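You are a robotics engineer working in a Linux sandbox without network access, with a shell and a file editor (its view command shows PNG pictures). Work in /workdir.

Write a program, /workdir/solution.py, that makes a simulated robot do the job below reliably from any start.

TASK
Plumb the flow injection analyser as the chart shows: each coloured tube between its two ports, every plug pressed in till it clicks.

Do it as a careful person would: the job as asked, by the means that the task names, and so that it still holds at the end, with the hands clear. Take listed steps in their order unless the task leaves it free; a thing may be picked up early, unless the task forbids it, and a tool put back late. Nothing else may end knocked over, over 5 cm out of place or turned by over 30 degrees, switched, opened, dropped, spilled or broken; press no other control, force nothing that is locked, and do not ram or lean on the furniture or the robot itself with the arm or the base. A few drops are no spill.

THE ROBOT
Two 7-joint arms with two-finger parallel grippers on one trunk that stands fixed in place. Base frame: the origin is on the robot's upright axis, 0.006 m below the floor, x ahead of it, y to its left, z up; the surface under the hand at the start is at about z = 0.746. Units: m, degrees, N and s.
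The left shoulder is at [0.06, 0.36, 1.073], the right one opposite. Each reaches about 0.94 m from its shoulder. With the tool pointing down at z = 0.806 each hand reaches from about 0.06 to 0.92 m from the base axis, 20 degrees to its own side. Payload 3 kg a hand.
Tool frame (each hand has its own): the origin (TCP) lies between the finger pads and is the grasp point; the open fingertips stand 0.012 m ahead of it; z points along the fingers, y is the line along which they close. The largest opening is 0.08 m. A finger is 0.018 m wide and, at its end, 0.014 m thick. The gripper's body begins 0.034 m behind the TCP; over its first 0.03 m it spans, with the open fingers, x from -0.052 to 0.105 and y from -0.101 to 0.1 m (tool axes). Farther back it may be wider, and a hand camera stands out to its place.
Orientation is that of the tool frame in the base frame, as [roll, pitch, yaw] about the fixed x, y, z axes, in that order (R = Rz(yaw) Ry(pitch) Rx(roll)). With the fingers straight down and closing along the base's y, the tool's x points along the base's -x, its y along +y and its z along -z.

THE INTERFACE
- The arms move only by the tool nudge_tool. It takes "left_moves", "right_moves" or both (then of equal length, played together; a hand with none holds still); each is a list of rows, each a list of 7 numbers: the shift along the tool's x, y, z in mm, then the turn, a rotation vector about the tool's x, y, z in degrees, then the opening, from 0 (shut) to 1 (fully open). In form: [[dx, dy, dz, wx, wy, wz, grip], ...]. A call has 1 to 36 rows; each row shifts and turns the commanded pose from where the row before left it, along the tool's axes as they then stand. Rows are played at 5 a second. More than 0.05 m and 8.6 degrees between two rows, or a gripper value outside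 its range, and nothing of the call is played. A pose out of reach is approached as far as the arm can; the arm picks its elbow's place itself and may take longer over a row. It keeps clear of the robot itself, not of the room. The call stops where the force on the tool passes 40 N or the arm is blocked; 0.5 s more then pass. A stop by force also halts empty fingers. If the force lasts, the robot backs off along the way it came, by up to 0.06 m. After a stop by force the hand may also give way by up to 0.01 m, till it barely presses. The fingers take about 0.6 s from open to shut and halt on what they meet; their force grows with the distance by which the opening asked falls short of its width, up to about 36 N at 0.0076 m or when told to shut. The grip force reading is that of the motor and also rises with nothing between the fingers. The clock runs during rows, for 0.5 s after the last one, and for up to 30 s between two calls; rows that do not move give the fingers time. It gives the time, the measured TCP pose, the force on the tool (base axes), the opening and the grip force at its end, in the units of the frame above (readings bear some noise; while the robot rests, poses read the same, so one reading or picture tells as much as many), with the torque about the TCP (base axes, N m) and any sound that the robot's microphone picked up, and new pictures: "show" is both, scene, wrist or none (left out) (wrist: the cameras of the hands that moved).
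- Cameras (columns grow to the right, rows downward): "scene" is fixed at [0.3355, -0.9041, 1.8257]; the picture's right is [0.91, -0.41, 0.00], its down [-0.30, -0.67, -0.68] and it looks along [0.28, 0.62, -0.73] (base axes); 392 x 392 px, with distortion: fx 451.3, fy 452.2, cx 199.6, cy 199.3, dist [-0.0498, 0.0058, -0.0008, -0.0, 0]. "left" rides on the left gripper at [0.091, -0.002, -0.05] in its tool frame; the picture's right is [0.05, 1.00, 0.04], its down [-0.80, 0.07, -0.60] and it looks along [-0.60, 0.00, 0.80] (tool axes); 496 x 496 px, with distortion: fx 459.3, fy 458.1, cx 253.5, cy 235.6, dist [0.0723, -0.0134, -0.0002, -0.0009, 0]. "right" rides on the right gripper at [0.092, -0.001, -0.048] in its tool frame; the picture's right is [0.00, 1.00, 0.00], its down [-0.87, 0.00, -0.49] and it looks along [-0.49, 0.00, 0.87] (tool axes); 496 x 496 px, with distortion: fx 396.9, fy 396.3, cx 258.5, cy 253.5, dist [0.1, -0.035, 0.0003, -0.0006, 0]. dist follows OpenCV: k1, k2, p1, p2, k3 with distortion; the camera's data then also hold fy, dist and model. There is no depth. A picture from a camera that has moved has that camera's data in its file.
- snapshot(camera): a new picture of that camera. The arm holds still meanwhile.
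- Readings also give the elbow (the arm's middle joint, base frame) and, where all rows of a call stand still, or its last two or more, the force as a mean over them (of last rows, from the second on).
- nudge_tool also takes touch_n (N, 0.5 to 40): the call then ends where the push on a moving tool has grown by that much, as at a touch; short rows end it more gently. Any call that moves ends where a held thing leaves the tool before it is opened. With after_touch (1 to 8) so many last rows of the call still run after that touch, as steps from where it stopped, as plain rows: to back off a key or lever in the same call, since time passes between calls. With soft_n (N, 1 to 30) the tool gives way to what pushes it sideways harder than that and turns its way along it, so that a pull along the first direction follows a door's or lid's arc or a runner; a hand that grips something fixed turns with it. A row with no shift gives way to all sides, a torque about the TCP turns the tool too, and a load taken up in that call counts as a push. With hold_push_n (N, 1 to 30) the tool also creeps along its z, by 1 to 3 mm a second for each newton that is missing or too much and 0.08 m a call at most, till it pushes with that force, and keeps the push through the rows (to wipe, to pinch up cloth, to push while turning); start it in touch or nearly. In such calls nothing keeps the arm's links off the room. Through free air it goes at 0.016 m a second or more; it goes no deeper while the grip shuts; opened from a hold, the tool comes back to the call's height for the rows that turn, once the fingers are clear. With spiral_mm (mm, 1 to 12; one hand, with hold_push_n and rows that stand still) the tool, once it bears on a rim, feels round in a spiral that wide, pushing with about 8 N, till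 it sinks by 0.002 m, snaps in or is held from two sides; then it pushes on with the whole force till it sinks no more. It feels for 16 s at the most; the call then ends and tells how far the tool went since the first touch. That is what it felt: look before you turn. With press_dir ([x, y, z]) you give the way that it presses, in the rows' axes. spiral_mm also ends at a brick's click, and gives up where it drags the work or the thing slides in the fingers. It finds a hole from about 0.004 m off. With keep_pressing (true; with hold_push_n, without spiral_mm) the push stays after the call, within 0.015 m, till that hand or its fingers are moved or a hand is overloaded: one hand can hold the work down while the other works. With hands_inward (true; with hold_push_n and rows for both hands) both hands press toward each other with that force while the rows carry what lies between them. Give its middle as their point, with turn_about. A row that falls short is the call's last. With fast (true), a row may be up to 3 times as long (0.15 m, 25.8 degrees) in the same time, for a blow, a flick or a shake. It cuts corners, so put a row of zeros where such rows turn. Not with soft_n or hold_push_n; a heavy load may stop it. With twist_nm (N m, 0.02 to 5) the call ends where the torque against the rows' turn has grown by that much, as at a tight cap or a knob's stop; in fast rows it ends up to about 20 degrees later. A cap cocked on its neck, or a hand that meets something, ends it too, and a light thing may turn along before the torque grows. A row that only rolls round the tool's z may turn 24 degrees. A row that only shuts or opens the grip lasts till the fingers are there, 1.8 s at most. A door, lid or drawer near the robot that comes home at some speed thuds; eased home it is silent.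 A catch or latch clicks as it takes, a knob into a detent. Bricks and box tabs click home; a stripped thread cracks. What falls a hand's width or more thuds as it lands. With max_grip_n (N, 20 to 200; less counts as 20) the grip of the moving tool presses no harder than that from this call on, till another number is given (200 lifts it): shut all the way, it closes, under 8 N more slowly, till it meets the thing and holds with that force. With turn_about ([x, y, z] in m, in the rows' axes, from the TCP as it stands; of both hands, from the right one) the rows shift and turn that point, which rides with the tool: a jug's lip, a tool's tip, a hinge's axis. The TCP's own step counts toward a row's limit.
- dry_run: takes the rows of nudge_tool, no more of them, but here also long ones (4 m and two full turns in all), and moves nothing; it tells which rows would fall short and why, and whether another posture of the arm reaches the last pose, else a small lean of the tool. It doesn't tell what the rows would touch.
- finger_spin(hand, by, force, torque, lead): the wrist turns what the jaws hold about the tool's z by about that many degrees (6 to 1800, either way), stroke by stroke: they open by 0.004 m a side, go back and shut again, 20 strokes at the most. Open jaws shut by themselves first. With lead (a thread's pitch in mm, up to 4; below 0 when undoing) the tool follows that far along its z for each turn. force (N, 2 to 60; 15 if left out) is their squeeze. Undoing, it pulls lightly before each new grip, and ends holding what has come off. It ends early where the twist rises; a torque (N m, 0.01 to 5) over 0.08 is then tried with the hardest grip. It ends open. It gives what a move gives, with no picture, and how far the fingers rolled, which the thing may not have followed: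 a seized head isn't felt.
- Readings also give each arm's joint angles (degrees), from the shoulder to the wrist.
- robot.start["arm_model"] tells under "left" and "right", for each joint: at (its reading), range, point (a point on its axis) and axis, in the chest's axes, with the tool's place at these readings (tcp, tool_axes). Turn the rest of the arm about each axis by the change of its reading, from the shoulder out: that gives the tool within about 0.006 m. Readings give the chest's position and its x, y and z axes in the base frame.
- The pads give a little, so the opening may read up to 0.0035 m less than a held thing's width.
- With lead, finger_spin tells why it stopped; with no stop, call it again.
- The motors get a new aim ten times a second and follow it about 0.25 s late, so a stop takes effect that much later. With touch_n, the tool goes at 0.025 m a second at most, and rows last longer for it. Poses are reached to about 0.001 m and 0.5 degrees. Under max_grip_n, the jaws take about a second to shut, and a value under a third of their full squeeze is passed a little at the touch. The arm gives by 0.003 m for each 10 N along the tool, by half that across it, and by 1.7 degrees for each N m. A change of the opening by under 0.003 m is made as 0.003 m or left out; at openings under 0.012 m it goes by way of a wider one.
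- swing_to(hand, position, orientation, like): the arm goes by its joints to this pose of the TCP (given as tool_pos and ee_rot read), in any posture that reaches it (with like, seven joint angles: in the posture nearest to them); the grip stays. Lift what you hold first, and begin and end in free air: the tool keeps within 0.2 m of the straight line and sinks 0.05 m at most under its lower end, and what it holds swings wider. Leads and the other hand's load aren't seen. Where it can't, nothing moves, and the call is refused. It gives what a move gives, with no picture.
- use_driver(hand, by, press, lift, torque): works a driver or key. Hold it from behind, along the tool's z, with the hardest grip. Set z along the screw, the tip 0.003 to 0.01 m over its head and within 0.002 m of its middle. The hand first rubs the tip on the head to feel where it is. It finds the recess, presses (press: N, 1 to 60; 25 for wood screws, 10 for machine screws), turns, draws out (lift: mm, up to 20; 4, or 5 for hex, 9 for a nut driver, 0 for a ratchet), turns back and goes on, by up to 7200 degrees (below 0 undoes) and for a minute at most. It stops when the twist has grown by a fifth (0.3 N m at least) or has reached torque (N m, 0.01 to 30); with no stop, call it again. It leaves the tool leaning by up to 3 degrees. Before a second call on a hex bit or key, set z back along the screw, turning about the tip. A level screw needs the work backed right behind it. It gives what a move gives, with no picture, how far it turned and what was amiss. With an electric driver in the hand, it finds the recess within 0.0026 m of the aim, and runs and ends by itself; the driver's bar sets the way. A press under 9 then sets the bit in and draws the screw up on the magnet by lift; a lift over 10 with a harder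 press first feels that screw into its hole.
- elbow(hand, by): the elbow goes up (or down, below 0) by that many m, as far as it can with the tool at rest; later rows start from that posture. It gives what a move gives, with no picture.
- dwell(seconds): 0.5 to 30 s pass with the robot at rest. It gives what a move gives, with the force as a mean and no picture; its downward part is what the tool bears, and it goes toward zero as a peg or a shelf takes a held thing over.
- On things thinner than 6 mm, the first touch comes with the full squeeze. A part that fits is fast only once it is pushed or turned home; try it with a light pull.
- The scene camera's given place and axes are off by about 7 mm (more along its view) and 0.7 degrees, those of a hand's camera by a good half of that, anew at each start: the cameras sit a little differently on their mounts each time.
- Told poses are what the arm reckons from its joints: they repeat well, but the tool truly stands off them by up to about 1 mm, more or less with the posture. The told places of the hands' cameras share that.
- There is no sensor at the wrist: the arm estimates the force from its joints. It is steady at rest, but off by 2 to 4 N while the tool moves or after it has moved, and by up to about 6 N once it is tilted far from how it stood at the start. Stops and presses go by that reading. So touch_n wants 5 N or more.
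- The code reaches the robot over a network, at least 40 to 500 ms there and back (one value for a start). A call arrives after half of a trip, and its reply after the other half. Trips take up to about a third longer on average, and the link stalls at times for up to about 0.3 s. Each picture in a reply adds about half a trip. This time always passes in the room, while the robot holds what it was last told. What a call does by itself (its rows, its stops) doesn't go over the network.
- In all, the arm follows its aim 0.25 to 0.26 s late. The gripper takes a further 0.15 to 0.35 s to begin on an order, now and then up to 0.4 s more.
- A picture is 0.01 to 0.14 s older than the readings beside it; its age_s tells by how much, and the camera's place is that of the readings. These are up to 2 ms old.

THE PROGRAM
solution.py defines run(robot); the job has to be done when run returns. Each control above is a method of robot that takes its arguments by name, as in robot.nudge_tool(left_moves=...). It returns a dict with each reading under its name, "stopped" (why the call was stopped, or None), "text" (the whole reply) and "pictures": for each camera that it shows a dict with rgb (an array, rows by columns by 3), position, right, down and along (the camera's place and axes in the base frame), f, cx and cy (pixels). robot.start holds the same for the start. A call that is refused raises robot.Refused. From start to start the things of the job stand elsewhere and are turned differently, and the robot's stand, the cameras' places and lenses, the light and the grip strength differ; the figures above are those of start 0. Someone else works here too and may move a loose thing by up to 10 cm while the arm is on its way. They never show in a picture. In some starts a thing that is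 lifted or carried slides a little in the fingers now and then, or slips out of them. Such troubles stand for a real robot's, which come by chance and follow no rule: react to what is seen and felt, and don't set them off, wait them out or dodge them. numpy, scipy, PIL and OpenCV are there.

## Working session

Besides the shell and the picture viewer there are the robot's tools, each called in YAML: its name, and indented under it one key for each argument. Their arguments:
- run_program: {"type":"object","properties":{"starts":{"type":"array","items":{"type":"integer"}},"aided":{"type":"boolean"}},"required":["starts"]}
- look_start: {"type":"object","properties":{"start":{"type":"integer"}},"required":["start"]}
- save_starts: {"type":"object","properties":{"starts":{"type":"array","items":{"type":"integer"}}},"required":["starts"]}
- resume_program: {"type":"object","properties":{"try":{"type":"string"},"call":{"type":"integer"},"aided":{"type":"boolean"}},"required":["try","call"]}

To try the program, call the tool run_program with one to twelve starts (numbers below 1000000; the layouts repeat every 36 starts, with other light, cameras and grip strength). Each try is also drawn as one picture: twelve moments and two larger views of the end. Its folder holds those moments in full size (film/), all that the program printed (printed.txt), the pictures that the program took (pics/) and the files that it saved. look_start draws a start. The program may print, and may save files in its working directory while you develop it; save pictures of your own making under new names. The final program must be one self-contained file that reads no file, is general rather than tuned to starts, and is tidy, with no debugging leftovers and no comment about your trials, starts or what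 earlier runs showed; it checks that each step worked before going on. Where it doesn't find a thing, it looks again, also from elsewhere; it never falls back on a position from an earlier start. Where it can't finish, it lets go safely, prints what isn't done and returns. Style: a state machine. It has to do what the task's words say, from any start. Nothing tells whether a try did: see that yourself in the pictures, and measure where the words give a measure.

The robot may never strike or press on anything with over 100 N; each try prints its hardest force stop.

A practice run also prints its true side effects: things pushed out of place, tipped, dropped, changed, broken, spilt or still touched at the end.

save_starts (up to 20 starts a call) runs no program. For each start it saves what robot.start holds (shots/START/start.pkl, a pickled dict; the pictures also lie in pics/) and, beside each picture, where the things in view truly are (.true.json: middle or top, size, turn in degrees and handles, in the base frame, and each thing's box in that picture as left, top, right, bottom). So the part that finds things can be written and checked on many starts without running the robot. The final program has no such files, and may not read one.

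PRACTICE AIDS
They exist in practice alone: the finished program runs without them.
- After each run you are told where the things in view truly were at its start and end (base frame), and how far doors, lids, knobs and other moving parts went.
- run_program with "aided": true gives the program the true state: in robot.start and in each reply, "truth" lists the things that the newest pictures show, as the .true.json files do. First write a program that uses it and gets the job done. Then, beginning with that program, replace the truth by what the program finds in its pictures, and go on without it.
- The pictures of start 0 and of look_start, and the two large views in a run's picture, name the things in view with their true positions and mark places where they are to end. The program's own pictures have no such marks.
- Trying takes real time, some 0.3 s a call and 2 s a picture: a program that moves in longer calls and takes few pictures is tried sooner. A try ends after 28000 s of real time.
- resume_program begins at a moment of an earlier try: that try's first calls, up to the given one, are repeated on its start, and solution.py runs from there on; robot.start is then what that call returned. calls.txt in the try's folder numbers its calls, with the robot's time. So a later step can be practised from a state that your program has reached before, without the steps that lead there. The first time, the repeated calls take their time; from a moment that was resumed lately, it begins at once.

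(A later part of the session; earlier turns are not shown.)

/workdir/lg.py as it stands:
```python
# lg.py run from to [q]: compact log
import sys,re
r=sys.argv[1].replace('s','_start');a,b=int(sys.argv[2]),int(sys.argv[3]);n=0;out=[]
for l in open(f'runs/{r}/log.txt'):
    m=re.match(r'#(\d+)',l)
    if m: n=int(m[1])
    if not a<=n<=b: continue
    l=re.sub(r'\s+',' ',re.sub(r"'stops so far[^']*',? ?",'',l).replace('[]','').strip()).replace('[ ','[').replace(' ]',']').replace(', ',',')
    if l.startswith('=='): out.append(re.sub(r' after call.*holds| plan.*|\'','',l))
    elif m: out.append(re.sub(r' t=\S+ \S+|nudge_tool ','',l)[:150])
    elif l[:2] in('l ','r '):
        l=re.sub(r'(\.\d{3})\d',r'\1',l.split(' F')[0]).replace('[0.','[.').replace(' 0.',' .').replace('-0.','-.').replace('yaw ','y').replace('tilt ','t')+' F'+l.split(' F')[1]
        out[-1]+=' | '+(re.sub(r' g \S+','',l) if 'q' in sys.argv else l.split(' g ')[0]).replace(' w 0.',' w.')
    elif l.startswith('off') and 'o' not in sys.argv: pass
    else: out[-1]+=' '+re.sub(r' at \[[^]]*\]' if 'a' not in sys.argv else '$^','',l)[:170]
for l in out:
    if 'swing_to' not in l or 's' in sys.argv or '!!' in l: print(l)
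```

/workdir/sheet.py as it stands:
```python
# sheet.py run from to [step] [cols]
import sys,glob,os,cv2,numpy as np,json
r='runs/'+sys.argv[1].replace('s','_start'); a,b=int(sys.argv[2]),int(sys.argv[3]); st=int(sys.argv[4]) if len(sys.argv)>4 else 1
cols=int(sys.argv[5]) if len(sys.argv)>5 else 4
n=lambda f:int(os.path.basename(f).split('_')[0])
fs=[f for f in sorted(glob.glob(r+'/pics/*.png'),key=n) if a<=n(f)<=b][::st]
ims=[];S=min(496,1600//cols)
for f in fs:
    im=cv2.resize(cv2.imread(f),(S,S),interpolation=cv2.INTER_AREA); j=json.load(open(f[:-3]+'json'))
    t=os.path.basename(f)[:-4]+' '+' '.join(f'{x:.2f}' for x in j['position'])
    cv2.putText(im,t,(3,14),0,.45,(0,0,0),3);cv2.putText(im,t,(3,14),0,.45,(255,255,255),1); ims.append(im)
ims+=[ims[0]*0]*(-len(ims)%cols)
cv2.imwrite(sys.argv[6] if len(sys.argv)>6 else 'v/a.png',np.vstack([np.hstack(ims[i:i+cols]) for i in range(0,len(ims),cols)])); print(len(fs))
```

```bash
cd /workdir && cat src/b_panel.py src/d_plug.py
```

```text
# ---------------------------------------------------------------- the analyser

# Ports as (column, row): PUMP is column 0, and row 0 is at the back.
PORTS = [(c, r) for c in range(5) for r in range(3) if (c, r) != (3, 2)]
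PORT_PITCH = np.array([0.05, 0.07])
RING_RADIUS, BORE_RADIUS = 0.009, 0.0025
TABLE_GUESS = 0.74
PANEL_HALF, PANEL_HEIGHT = np.array([0.085, 0.18]), 0.046


class Panel:
    """The analyser's top. Its frame sits on the middle port, x to the back, y to PUMP."""

    def __init__(self, values):
        self.values = np.array(values, float)
        self.yaw = float(values[3])
        self.pose = Pose(self.values[:3], turn(UP, self.yaw))
        self.pitch = self.values[4:6]
        self.scale = float(self.pitch[1] / PORT_PITCH[1])
        self.z = float(values[2])
        self.table = self.z - PANEL_HEIGHT * self.scale

    def port(self, port):
        return self.pose.out([(1 - port[1]) * self.pitch[0], (2 - port[0]) * self.pitch[1], 0.0])

    def covers(self, points):
        return np.all(np.abs(self.pose.into(points)[..., :2]) < PANEL_HALF * self.scale, axis=-1)


def ring_match(view, grid, step, scale):
    """How much each point of a level grid looks like the middle of a port."""
    half = int(round(0.0112 / step))
    radius = np.hypot(*np.mgrid[-half:half + 1, -half:half + 1]) * step / scale
    ring = 0.2 * np.tanh((radius - RING_RADIUS) / 0.0007) + 0.22 * np.tanh((radius - BORE_RADIUS) / 0.0007)
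    grey = np.pad(view.sample(grid).mean(-1), half, mode="edge")
    return cv2.matchTemplate(grey, ring.astype(np.float32), cv2.TM_CCOEFF_NORMED)


def find_rings(view, grid, scale):
    """The places on this level grid, of 1 mm steps, at which a ring shows."""
    return [grid[i, j] for i, j in peaks(ring_match(view, grid, 0.001, scale) * view.shows(grid, 8), 0.68, 15)]


def fit_pattern(marks, pitch, slack):
    """Lays the pattern of ports over these marks in a level plane; None if it doesn't fit."""
    if len(marks) < len(PORTS) - 1:
        return None
    tree = cKDTree(marks)
    cells = np.array([[1 - r, 2 - c, 0] for c, r in PORTS]) * [*pitch, 0]
    best, best_score = None, len(PORTS) - 2.0
    for a, b in itertools.permutations(marks, 2):
        yaw = wrap(bearing(b - a) - 90.0)
        scale = norm(b - a) / (3 * pitch[1])
        if not 0.8 < scale < 1.12 or abs(yaw) > 80:
            continue
        turned = cells @ turn(UP, yaw).T * scale
        origins = a - turned
        scores = np.clip(1 - (tree.query(origins[:, None] + turned)[0] / slack) ** 2, 0, 1).sum(1)
        if scores.max() > best_score:
            best, best_score = Panel([*origins[scores.argmax()], yaw, *pitch * scale]), scores.max()
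    return best


def find_panel(views, z):
    """The analyser's top, from the rings that show at about this height; or None."""
    grid = level_grid((0.35, 0.95), (-0.45, 0.5), z, 0.001)
    return fit_pattern([ring for view in views for ring in find_rings(view, grid, 0.95)], PORT_PITCH, 0.012)


def sight_port(view, place, scale, reach=0.004, floor=0.85):
    """The middle of the ring that shows near this place, or None."""
    step = 0.0004
    if not view.shows(place + 0.011 * np.array([EX, -EX, EY, -EY])).all():
        return None
    span = (-reach - 0.012, reach + 0.012)
    grid = place + level_grid(span, span, 0.0, step)
    score = ring_match(view, grid, step, scale)
    i, j = np.unravel_index(np.argmax(score * (norm(grid - place) < reach)), score.shape)
    if score[i, j] < floor or score[i, j] < score[i - 1:i + 2, j - 1:j + 2].max(initial=2.0 * (i * j == 0)):
        return None
    shift = [(a - c) / (2 * min(a - 2 * b + c, -1e-9)) for a, b, c in (score[i - 1:i + 2, j], score[i, j - 1:j + 2])]
    return grid[i, j] + step * np.array([*shift, 0.0])


def shows_empty(view, place, scale):
    """Whether a port's dark bore shows. From straight above a seated plug looks much alike, so that doesn't count."""
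    middle = sight_port(view, place, scale, 0.008, 0.88)
    if middle is None or angle_between(view.eye.p - place, UP) < 12:
        return False
    circle = np.array([heading(angle) for angle in range(0, 360, 20)])
    bore, ring = view.sample(middle + np.multiply.outer([0.0008, 0.005], circle)).mean(-1)
    return bore.mean() < 0.7 * np.percentile(ring, 20)


def track(view, panel, ports):
    """The panel as it now stands, judged by these free ports; the same one unless it has clearly moved."""
    grid = panel.pose.out(level_grid((-0.17, 0.17), (-0.26, 0.26), 0.0, 0.001))
    rings = [sight_port(view, ring, panel.scale) for ring in find_rings(view, grid, panel.scale)]
    rings = np.reshape([ring for ring in rings if ring is not None], (-1, 3))
    places = np.reshape([panel.port(port) for port in ports], (-1, 3))

    def matches(shift):
        return np.nonzero(cdist(rings, places + shift) < 0.009)

    shifts = [np.zeros(3), *(rings[:, None] - places).reshape(-1, 3)]
    seen, known = matches(max(shifts, key=lambda shift: len(matches(shift)[0]) - min(norm(shift) / 0.02, 1.5)))
    now, was = rings[seen], places[known]
    if norm(now - was).max(initial=0.0) < 0.0015:
        return panel
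    a, b = was - was.mean(0), now - now.mean(0)
    turned = np.degrees(np.cross(a, b)[:, 2].sum() / (np.sum(a * a) + 0.02 ** 2))
    middle = now.mean(0) + turn(UP, turned) @ (panel.pose.p - was.mean(0))
    return Panel([*middle, panel.yaw + turned, *panel.pitch])


def anchor(view, panel, ports):
    """Shifts a view so that the first of these ports that it shows lies where it belongs; False if none shows."""
    for port in ports:
        sighted = sight_port(view, panel.port(port), panel.scale, RING_RADIUS)
        if sighted is not None:
            view.eye = view.eye.shifted(panel.port(port) - sighted)
            return True
    return False


def calibrate(views, panel):
    """Solves for the panel and both cameras' mounts together from all sighted ports.

    Gives the panel, the mounts' corrections and the mean miss in pixels.
    """
    sightings = []
    for view in views:
        seen = {port: sight_port(view, panel.port(port), panel.scale, 0.018, 0.75) for port in PORTS}
        seen = {port: view.project(place) for port, place in seen.items() if place is not None}
        if seen:
            sightings.append((view, list(seen), np.array(list(seen.values()))))
    spread = np.tile([0.003, 0.003, 0.008, 0.006, 0.006, 0.006], 2)

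    def unpack(x):
        return Panel(x[:6]), dict(zip(HANDS, (x[6:18] * spread).reshape(2, 6)))

    def misses(x):
        guess, fixes = unpack(x)
        out = []
        for (view, ports, pixels), slack in zip(sightings, x[18:].reshape(-1, 3)):
            view.correct(fixes[view.hand])
            places = np.array([guess.port(port) for port in ports]) + slack * 0.0003
            out.append((view.project(places) - pixels).ravel())
        return np.concatenate(out)

    start = np.concatenate([panel.values, np.zeros(12 + 3 * len(sightings))])
    x = least_squares(lambda x: np.concatenate([misses(x) / 0.15, x[6:]]), start,
                      loss="soft_l1", f_scale=2.5, x_scale="jac", max_nfev=40).x
    return (*unpack(x), float(np.abs(misses(x)).mean()))


# ---------------------------------------------------------------- plugs

# A plug's frame sits in the middle of its body, with z toward the tip.
BODY_RADIUS, BODY_HALF = 0.00675, 0.011
TIP_RADIUS, TIP_LENGTH = 0.0021, 0.009

Fit = namedtuple("Fit", "plug score scores")
SURE = 0.42  # the score from which a fit is believed
UNSEEN = 0.25  # the score of a mark that a fit has moved out of sight
LYING, NEARBY, SWUNG = (0.0005, 0.0015, 0.0015, 3, 8), (0.003, 0.003, 0.003, 15, 15), (0.005, 0.005, 0.004, 8, 8)
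WORK_AREA = np.array([(0.2, -0.75), (0.97, 0.75)])


def outline_marks():
    """Marks on a plug's outline: place along it, radius, angle round it, and which end (0: a side)."""
    tip = BODY_HALF + TIP_LENGTH
    marks = [(t, BODY_RADIUS, a, 0) for t in np.linspace(-0.85, 0.85, 8) * BODY_HALF for a in (0, 180)]
    marks += [(end * (BODY_HALF - 0.0001), BODY_RADIUS - 0.0002, a, end)
              for end in (-1, 1) for a in (20, 36, 50, 63, 117, 130, 144, 160)]
    marks += [(tip - t, TIP_RADIUS, a, 0) for t in (0.0015, 0.003, 0.006) for a in (0, 180)]
    marks += [(tip - 0.0002, TIP_RADIUS - 0.0004, a, 1) for a in (35, 70, 90, 110, 145)]
    return np.array(marks).T


MARKS = outline_marks()
ON_TIP = MARKS[1] <= TIP_RADIUS
FRONT_RIM, REAR_RIM = (MARKS[3] == 1) & ~ON_TIP, MARKS[3] == -1


class Witness:
    """Judges by one view how well a plug of one colour fits at given poses."""

    def __init__(self, view, palette, colour, scale):
        self.view, self.scale, self.black = view, scale, colour == "black"
        self.rgb = rgb = cv2.GaussianBlur(view.rgb.astype(np.float32), (0, 0), 0.7)
        like = palette.likeness(rgb, colour, np.median(rgb))
        self.image = np.dstack([like, np.log(rgb + 12.0)])

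    def blobs(self, distance):
        """A picture that is bright where there is a patch of the colour as thick as a plug this far away."""
        size = BODY_RADIUS * self.view.focal[0] / distance
        like = self.image[..., 0]
        return cv2.GaussianBlur(like, (0, 0), 0.7 * size) - cv2.GaussianBlur(like, (0, 0), 2.2 * size)

    def outline(self, middles, axes, marks=MARKS):
        """For each pose, the marks' places and their outward directions across the line of sight."""
        along, radius, angle, end = marks[:, :, None]
        axes = axes[:, None]
        cores = middles[:, None] + axes * along * self.scale
        sight = unit(cores - self.view.eye.p)
        facing = (sight * axes).sum(-1, keepdims=True)
        side, away, ahead = unit(np.cross(axes, sight)), unit(sight - facing * axes), unit(axes - facing * sight)
        cos, sin = np.cos(np.radians(angle)), np.sin(np.radians(angle)) * end
        places = cores + radius * self.scale * (cos * side - sin * np.sign(facing) * away)
        return places, unit(cos * (np.abs(facing) + 0.05) * side + sin * ahead)

    def weights(self, middle, axis):
        """Which marks can be judged: those in the picture and neither behind a hand nor behind the plug."""
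        places, outward = (part[0] for part in self.outline(middle[None], axis[None]))
        eye, face = self.view.eye.p, middle + BODY_HALF * self.scale * axis
        seen = self.view.shows(places, 3.0)
        if (face - eye) @ axis > 0:
            on_face = eye + (places - eye) * ((face - eye) @ axis / ((places - eye) @ axis))[:, None]
            seen &= ~ON_TIP | (norm(on_face - face) > BODY_RADIUS * self.scale + 0.001)
        for body in self.view.bodies:
            seen &= ~body.hides(eye, places - 0.001 * outward)
            if self.black:
                seen &= ON_TIP | ~body.hides(eye, eye + 1.5 * (places + 0.001 * outward - eye), PADS)
        return seen.astype(float)

    def across(self, places, outward, blur, rim=0.0, on_tip=ON_TIP):
        """The likeness inside and outside each mark, and how brightness and tint change across it."""
        blur = max(blur, 1.3 * norm(places[0, 0] - self.view.eye.p) / self.view.focal[0])
        inner, outer = (self.view.sample(places + outward * np.where(on_tip, way * min(blur, 0.0016), by)[:, None],
                                         self.image) for way, by in ((-1, -blur - rim), (1, blur)))
        change = outer[..., 1:] - inner[..., 1:]
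        contrast = change.mean(-1)
        return inner, outer, contrast, 2 * norm(change - contrast[..., None])

    def on_body(self, inner, outer, contrast, tint):
        if self.black:
            return np.tanh((np.maximum(contrast, -0.5 * contrast) + tint) / 0.35) * (0.3 + 0.7 * inner[..., 0])
        return inner[..., 0] - outer[..., 0]

    def near_rim(self, middles, axes, face, blur, rim=0.0):
        """The scores of a face's marks if that face is so glossy that the colour ends at its near rim."""
        places, inward = self.outline(middles, axes, MARKS[:, face] * np.c_[[1, 1, -1, 1]])
        return self.on_body(*self.across(places, -inward, blur, rim, ON_TIP[face]))

    def judge(self, middles, axes, blur):
        """For each pose and mark, how much the picture changes across the outline as it should."""
        inner, outer, contrast, tint = self.across(*self.outline(middles, axes), blur)
        tip = (1 - inner[..., 0]) * np.maximum(np.tanh(np.abs(contrast) / 0.35), outer[..., 0])
        if self.black:
            light = inner[..., 1:].mean(-1)
            paler = np.clip((light - light[:, ~ON_TIP].mean(1, keepdims=True) - 0.15) / 0.45, 0, 1)
            tip = paler * np.tanh(np.abs(contrast) / 0.25) * 1.3 - 0.3
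        return np.where(ON_TIP, tip, self.on_body(inner, outer, contrast, tint))

    def pixels(self, plug):
        return self.view.project(self.outline(plug.p[None], plug.R[None, :, 2])[0][0])

    def edges(self, plug, reach):
        """For each mark, the picture's edge within `reach` pixels: its place, its normal and its weight."""
        places, outward = (part[0] for part in self.outline(plug.p[None], plug.R[None, :, 2]))
        pixels = self.view.project(places)
        normals = unit(self.view.project(places + 0.0005 * outward) - pixels)
        offsets = np.arange(-60, 61) / 10
        lines = np.clip(pixels[:, None] + offsets[:, None] * normals[:, None], -10, 2000).astype(np.float32)
        profiles = cv2.remap(self.rgb, lines[..., 0], lines[..., 1], cv2.INTER_CUBIC, borderMode=cv2.BORDER_REPLICATE)
        slopes = norm(ndimage.gaussian_filter1d(profiles, 3, axis=1, order=1)) * 10
        crests = slopes * (slopes == ndimage.maximum_filter1d(slopes, 9, axis=1))
        crests = crests / (crests + 8) * np.exp(-(offsets / reach) ** 2)
        weights = crests.max(1) * self.weights(plug.p, plug.R[:, 2])
        return pixels + offsets[crests.argmax(1), None] * normals, normals, weights


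class GlossWitness(Witness):
    """For a black plug seen from behind, supposing that its rear face mirrors a light."""

    def judge(self, middles, axes, blur):
        scores = super().judge(middles, axes, blur)
        scores[:, REAR_RIM] = self.near_rim(middles, axes, REAR_RIM, min(blur, 0.0012))
        return scores


class AirWitness(Witness):
    """For a hanging plug, whose front face may mirror the floor."""

    def on_body(self, inner, outer, contrast, tint):
        if self.black:
            return super().on_body(inner, outer, contrast, tint)
        edge = np.tanh((np.maximum(contrast, -0.5 * contrast) + tint) / 0.35)
        return 0.7 * inner[..., 0] + 0.3 * edge * np.tanh(4 * inner[..., 0]) - 1.1 * outer[..., 0]

    def judge(self, middles, axes, blur):
        if self.black:
            return super().judge(middles, axes, blur)
        inner, outer, contrast, tint = self.across(*self.outline(middles, axes), blur, 0.0005)
        tip = (1 - inner[..., 0]) * np.maximum(np.tanh((np.abs(contrast) + tint) / 0.25), 0.8 * outer[..., 0])
        scores = np.where(ON_TIP, tip, self.on_body(inner, outer, contrast, tint))
        mirrored = self.near_rim(middles, axes, FRONT_RIM, blur, 0.0005)
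        scores[:, FRONT_RIM] = np.maximum(scores[:, FRONT_RIM], 0.9 * mirrored)
        return scores


def fit_plug(witnesses, guess, spread, seeds=1):
    """The plug's pose that suits the views best, searched round a guess.

    `spread` tells how unsure the guess is: along its x, y and z, and in its lean toward x and y.
    Where the views disagree a little, as the arms do, the first one is trusted.
    """
    rng = np.random.default_rng(0)
    spread = np.array([*spread[:3], *np.radians(spread[3:]), 0.0007])
    grain = np.array([1, 1, 1, 1 / BODY_HALF, 1 / BODY_HALF, 1]) / spread
    sights = [guess.p - witness.view.eye.p for witness in witnesses]
    slacks = unit(np.cross(sights[0], sights))
    expected = max(sum(witness.weights(guess.p, guess.R[:, 2]).sum() for witness in witnesses), 15.0)

    def poses(u):
        by = np.atleast_2d(u) * spread
        return guess.out(by[:, :3]), unit(np.column_stack([by[:, 3:5], np.ones(len(by))])) @ guess.R.T, by[:, 5:]

    def judge(u, about, blur):
        (middle,), (axis,), _ = poses(about)
        middles, axes, loose = poses(u)
        weights = [witness.weights(middle, axis) for witness in witnesses]
        sums = np.array([witness.judge(middles + loose * slack, axes, blur) @ weight
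                         for witness, slack, weight in zip(witnesses, slacks, weights)])
        counts = np.sum(weights, axis=1)
        hidden = max(expected - counts.sum(), 0.0)
        doubt = (0.004 * u * u + np.maximum(np.abs(u) - 3.5, 0) ** 2).sum(-1)
        return (sums.sum(0) + UNSEEN * hidden) / (counts.sum() + hidden) - doubt, sums / np.maximum(counts, 10)[:, None]

    def refine(mean):
        cover = np.diag(np.minimum(0.003 * grain, 1.0) ** 2)
        for blur in np.geomspace(0.003, 0.0001, 16):
            u = rng.multivariate_normal(mean, cover, 160)
            best = u[np.argsort(judge(u, mean, blur)[0])[-20:]]
            cover = 0.3 * cover + 0.8 * (best - mean).T @ (best - mean) / len(best)
            mean = best.mean(0)
        (score,), scores = judge(mean, mean, 0.0008)
        (middle,), (axis,), _ = poses(mean)
        return Fit(Pose(middle, frame(axis, guess.R[:, 0])), float(score), scores[:, 0])

    starts = [np.zeros(6)]
    if seeds > 1:
        u = rng.normal(size=(1500 * seeds, 6)) * [1, 1, 1, 0.6, 0.6, 0]
        u = u[np.argsort(-judge(u, starts[0], 0.004)[0])]
        while len(starts) < seeds and len(u):
            starts.append(u[0])
            u = u[norm((u - u[0]) / grain) > 0.01]
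    return max(map(refine, starts), key=lambda fit: fit.score)


def sharpen(witnesses, plug, slack):
    """Sets a roughly fitted plug on the pictures' edges; the later views may be off by about `slack`."""
    def posed(x):
        return Pose(plug.out(0.002 * x[:3]), frame(plug.R @ [0.1 * x[3], 0.1 * x[4], 1.0], plug.R[:, 0]))

    def misses(x):
        out = [x]
        for later, witness, (pixels, normals, weights) in zip(range(len(edges)), witnesses, edges):
            seen = witness.pixels(posed(x).shifted(slack * x[5:8] * bool(later)))
            out.append((((seen - pixels) * normals).sum(1) + 0.2 * x[8 + later]) * weights / 0.4)
        return np.concatenate(out)

    x = np.zeros(8 + len(witnesses))
    for reach in (4.0, 2.5, 1.5):
        edges = [witness.edges(posed(x), reach) for witness in witnesses]
        x = least_squares(misses, x, loss="cauchy", f_scale=reach / 1.5, max_nfev=20).x
    return posed(x)


def locate(witnesses, guess, spreads, slack):
    """Fits a plug closely round a guess; if that fits badly, farther round it."""
    fit = fit_plug(witnesses, guess, spreads[0])
    if fit.score < 0.6:
        fit = max(fit, fit_plug(witnesses, guess, spreads[1], 4), key=lambda other: other.score + 0.14 * (other is fit))
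    return fit._replace(plug=sharpen(witnesses, fit.plug, slack))


def find_lying(witness, panel, screens, decoys):
    """The plugs of the witness's colour that lie on the table or on the panel, the surest first.

    Places behind the screens and near the decoys are passed over.
    """
    view, scale = witness.view, witness.scale
    spots = peaks(witness.blobs(view.eye.p[2] - panel.table), 0.18, 11)
    if not len(spots):
        return []
    low, high = (view.onto(spots[:, ::-1], z + BODY_RADIUS * scale) for z in (panel.table, panel.z))
    places = np.where(panel.covers(high)[:, None], high, low)
    usable = np.all((places[:, :2] > WORK_AREA[0]) & (places[:, :2] < WORK_AREA[1]), axis=1)
    usable &= cdist(places, np.reshape(decoys, (-1, 3))).min(1, initial=1.0) > 0.05
    for body in (*view.bodies, *screens):
        usable &= ~body.hides(view.eye.p, places)
    shifts = level_grid((-0.008, 0.009), (-0.008, 0.009), 0.0, 0.002).reshape(-1, 3)
    shifts, axes = map(np.array, zip(*itertools.product(shifts, map(heading, range(0, 360, 12)))))
    guesses = []
    for place in places[usable]:
        scores = witness.judge(place + shifts, axes, 0.002).mean(1)
        guesses.append((scores.max(), place + shifts[scores.argmax()], axes[scores.argmax()]))
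    found = []
    for _, place, axis in sorted(guesses, key=lambda guess: -guess[0])[:5]:
        fit = max((fit_plug([witness], Pose(place, frame(way * axis, UP)), LYING) for way in (1, -1)),
                  key=lambda fit: fit.score + 0.005 * len(trace_tube(witness, fit.plug, 0.05)))
        tube = len(trace_tube(witness, fit.plug, 0.1))
        if fit.score > SURE and tube > 1 and all(norm(fit.plug.p - known.plug.p) > 0.01 for known in found):
            found.append(fit._replace(score=fit.score + 0.015 * tube))
    found.sort(key=lambda fit: -fit.score)
    return [fit for fit in found if norm(fit.plug.p - found[0].plug.p) < 0.23 and fit.score > found[0].score - 0.3][:2]


def find_hanging(witnesses, holder, hang):
    """The plug, lying any way, that these views show in the air under the holder's fingers; or None.

    One that points down is preferred, and one that is low, as far as the tube can hang.
    """
    rng = np.random.default_rng(0)
    layers = [level_grid((-0.12, 0.12), (-0.12, 0.12), z, 0.004) for z in np.arange(-0.27, -0.03, 0.004)]
    grid = holder + np.array(layers)
    flat = grid.reshape(len(grid), -1, 3)
    likely = np.min([witness.view.sample(flat, witness.blobs(norm(holder - 0.16 * UP - witness.view.eye.p)))
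                     * witness.view.shows(flat) for witness in witnesses], axis=0).reshape(grid.shape[:3])
    likely *= norm(grid - holder) > 0.06
    guesses = []
    for spot in sorted(map(tuple, peaks(likely, 0.1, 5)), key=lambda spot: -likely[spot])[:20]:
        places, axes = grid[spot] + 0.003 * rng.normal(size=(2500, 3)), unit(rng.normal(size=(2500, 3)) - 0.5 * UP)
        scores = sum(witness.judge(places, axes, 0.0025).mean(1) for witness in witnesses)
        guesses.append((scores.max(), places[scores.argmax()], axes[scores.argmax()]))
    fits = [fit_plug(witnesses, Pose(place, frame(way * axis, EX)), NEARBY)
            for _, place, axis in sorted(guesses, key=lambda guess: -guess[0])[:4] for way in (1, -1)]
    fits = [fit for fit in fits if fit.score > SURE and norm(fit.plug.p - holder) > 0.05
            and all(witness.view.shows(fit.plug.p, 25) for witness in witnesses)]
    return max(fits, default=None,
               key=lambda fit: fit.score + 3 * min(holder[2] - fit.plug.p[2], hang) - 0.06 * fit.plug.R[2, 2])


def find_crossing(witnesses, port, plug):
    """The level direction in which to push away a tube that these views show between port and plug; or None."""
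    disc = level_grid((-0.009, 0.01), (-0.009, 0.01), 0.0, 0.001)
    heights = np.arange(0.0015, max(plug.p[2] - BODY_HALF - port[2], 0.005), 0.001)
    space = port + disc[norm(disc) < BODY_RADIUS + 0.002] + np.outer(heights, UP)[:, None]
    filled = np.ones(space.shape[:2], bool)
    for witness in witnesses:
        held = cv2.convexHull(np.int32(witness.pixels(plug)[~ON_TIP].round()))
        beside = cv2.fillConvexPoly(witness.image[..., 0].copy(), held, 0)
        filled &= (witness.view.sample(space, beside) > 0.5) & witness.view.shows(space)
    if filled.sum() < 15:
        return None
    offsets = (space[filled] - port)[:, :2]
    across = np.linalg.eigh(np.cov(offsets.T))[1][:, 0]
    return bearing(across * np.copysign(1, across @ offsets.mean(0)))


def trace_tube(witness, plug, length):
    """Poses along the lying tube from this plug on, 5 mm apart, as far as it shows."""
    place, way = plug.backed(BODY_HALF + 0.006).p, bearing(-plug.R[:, 2])
    lowest = plug.p[2] - BODY_RADIUS + 0.0018
    ahead = np.array([0.003, 0.006, 0.009, 0.012])[:, None]
    poses = []
    while 0.005 * len(poses) < length:
        ways = way + np.arange(-36, 37, 3)
        lines = place + ahead * np.array([heading(way) for way in ways])[:, None]
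        seen = witness.view.sample(lines, witness.image)[..., 0].mean(1)
        seen -= seen.min()
        if seen.max() < 0.1 or not witness.view.shows(lines).all():
            break
        way = np.average(ways, weights=seen ** 4)
        place = place + 0.005 * heading(way) - UP * min(0.0007, place[2] - lowest)
        poses.append(Pose(place, frame(-heading(way), UP)))
    return poses
```

```bash
cd /workdir && python sheet.py 027s60 1153 1222 1 4; cat mf.py
```

```text
9
# mf.py size cols run:fit ...
from off import *
sz,cols=int(sys.argv[1]),int(sys.argv[2]);ims=[];zoom=float(os.environ.get('Z',1))
for a in sys.argv[3:]:
    if ':' in a: r,a=a.split(':'); run='runs/'+r.replace('s','_start');F=U(run+'/fits.pkl');st=state_of(run)
    x=F[int(a)]
    for w,sc in zip(witnesses(run,x,st),x['fit'].scores):
        p=x['fit'].plug;ims.append(label(draw(w,p,sz,zoom*max(12,0.026*w.view.focal[0]/norm(p.p-w.view.eye.p)),[x['guess']]*('G' in os.environ)),f"{r}:{a} {x['state']} v{w.view.n}{w.view.hand[0]} {sc:.2f}"))
save(tile(ims,cols))
```

View /workdir/v/a.png

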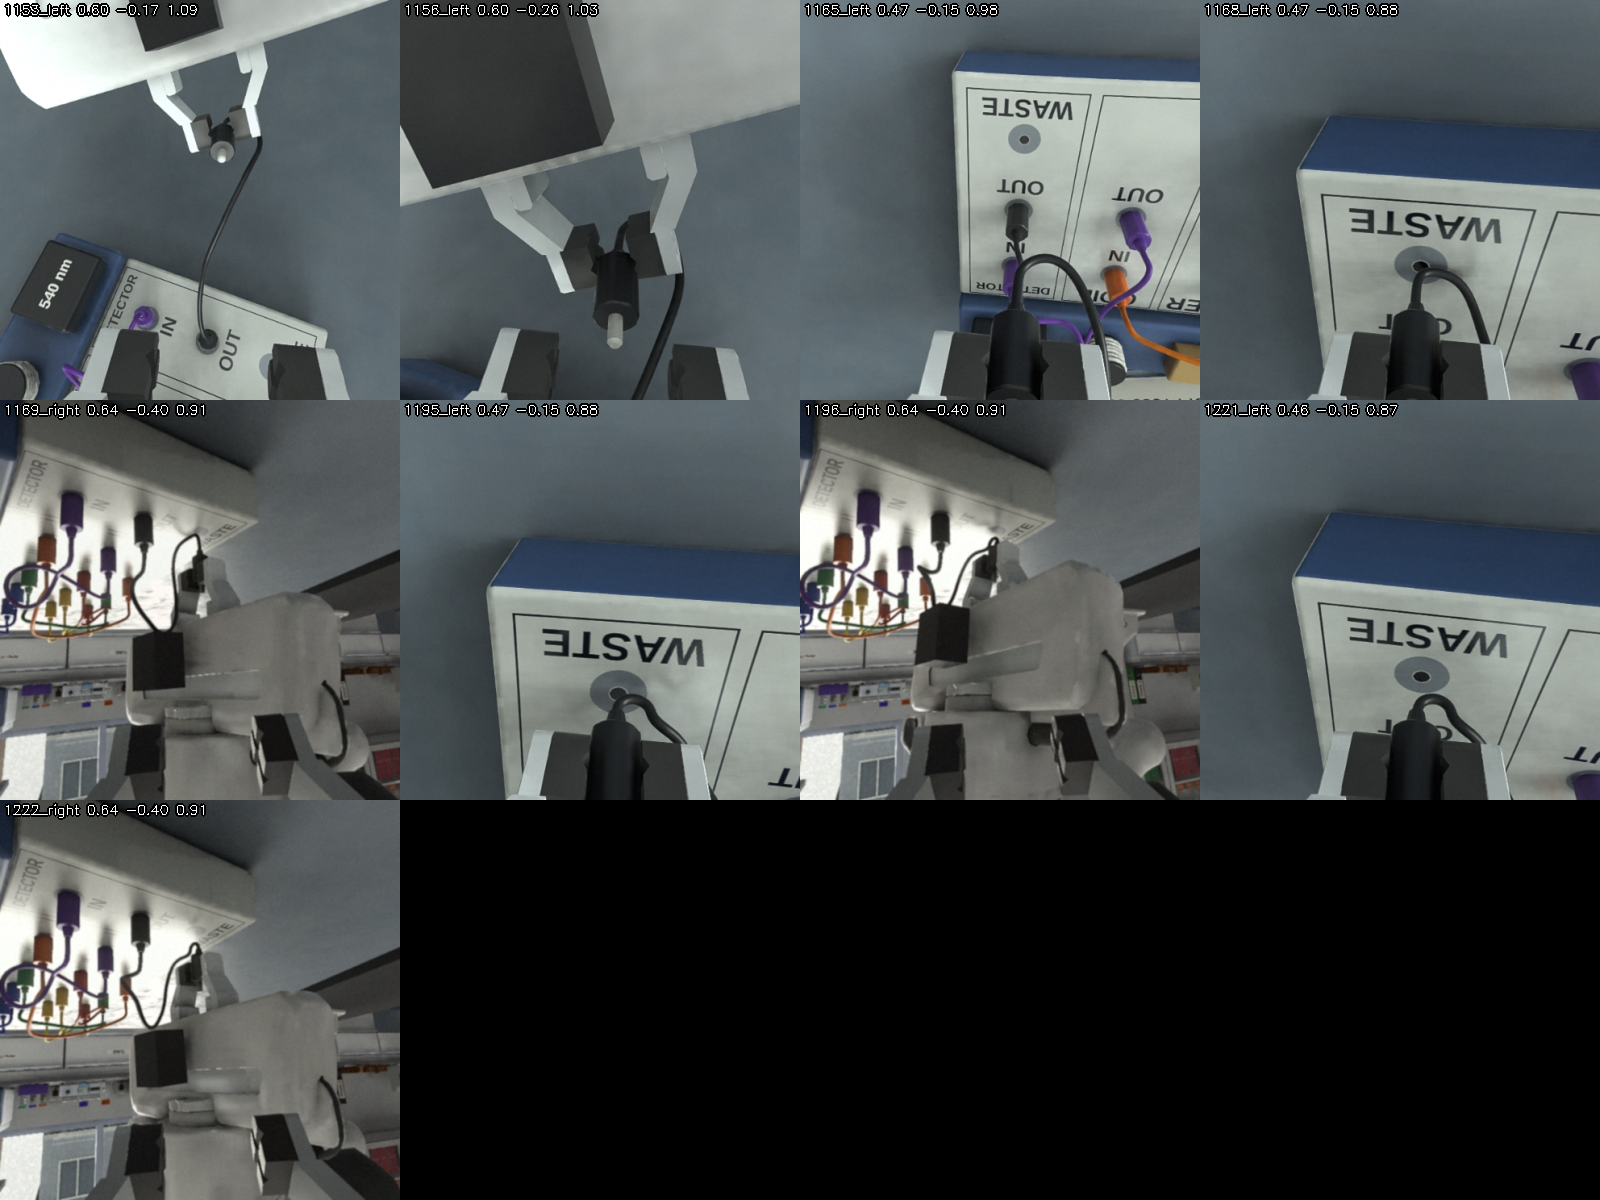

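```bash
cd /workdir && python lg.py 027s60 985 1088 | grep -E "^==|fit|!!" | cut -c1-330; python sheet.py 027s60 1086 1128 1 4
```

```text
#990 look left fit91 lying v[990] 1.11 [0.81] d=[0. 0. 0.] lean=[-0. 0.] tilt 90.3 fit92 lying v[990] 1.09 [0.79] d=[0. 0. 0.] lean=[-0. -0.] tilt 90.1
== black catch {left: (tube,[9.8,0.0,1.7],10)}
#1014 look right fit93 hang v[1014,1007] 0.75 [0.77 0.75] d=[0. 0. 0.] lean=[-0. -0.] tilt 6.7
#1024 look right fit94 swung v[1024,1022] 0.90 [0.9 0.91] d=[0.7 0.1 -0.5] lean=[0.6 -1.] tilt 5.7
== black change_hands {left: (tube,[9.8,0.0,1.7],10),right: (front,[4.9,0.0,14.5],12)}
== black hand_over {right: (front,[4.9,0.0,14.5],12)}
#1035 look left fit95 locate v[1035] 0.80 [0.86] d=[2. -0.5 4.] lean=[-13. -2.6] tilt 44.6 fit96 locate v[1035] 0.82 [0.83] d=[0.9 -0.7 1.6] lean=[-0.7 0.2] tilt 57.3
#1038 look left fit97 locate v[1038,1035] 0.79 [0.97 0.59] d=[0.3 0.5 -0.7] lean=[-1.8 -0.1] tilt 55.9 fit98 locate v[1038,1035] 0.88 [0.96 0.82] d=[0.3 0.5 -0.7] lean=[-1.8 -0.1] tilt 55.9 fit99 locate v[1038,1035] 0.70 [0.8 0.61] d=[0.3 0.5 -0.7] lean=[-1.8 -0.1] tilt 55.9 fit100 locate v[1038,1035] 0.80 [0.79 0.83] d=[0.3 0.5
== black catch {left: (rear,[0.0,0.0,-10.0],-90)}
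#1048 look right fit101 hang v[1048,1046] 0.85 [0.91 0.8] d=[0. 0. 0.] lean=[0. -0.] tilt 170.9
#1053 look right fit102 swung v[1053,1051] 0.64 [0.65 0.63] d=[-0.3 -2.1 -3.2] lean=[2.3 -1.3] tilt 173.3
== black bring_first {left: (rear,[0.0,0.0,-10.0],-90),right: (front,[4.9,0.0,14.5],12)}
== black line_up {left: (rear,[0.0,0.0,-10.0],-90),right: (front,[4.9,0.0,14.5],12)}
#1063 look right anchor True [-0.69 0.4 0.] anchor False [0. 0. 0.] fit103 locate v[1062,1063] 0.82 [0.82 0.83] d=[0.5 -0.1 0.2] lean=[3.5 -0.9] tilt 3.4
== black press {left: (rear,[0.1,-0.1,-10.1],-87),right: (front,[4.9,0.0,14.5],12)} mouth [0.5997 -0.1839 0.8185]
== black release {left: (rear,[0.1,-0.1,-10.1],-87),right: (front,[4.9,0.0,14.5],12)}
== black rise {right: (front,[4.9,0.0,14.5],12)}
== black hand_over {right: (front,[4.9,0.0,14.5],12)}
#1087 look left fit104 locate v[1087] 0.59 [0.6] d=[-0.1 -0.4 -0.6] lean=[0.3 -0.5] tilt 58.0 fit105 locate v[1087] 0.82 [0.82] d=[-0.8 -0.6 0.6] lean=[1.1 0.6] tilt 59.0
11
```

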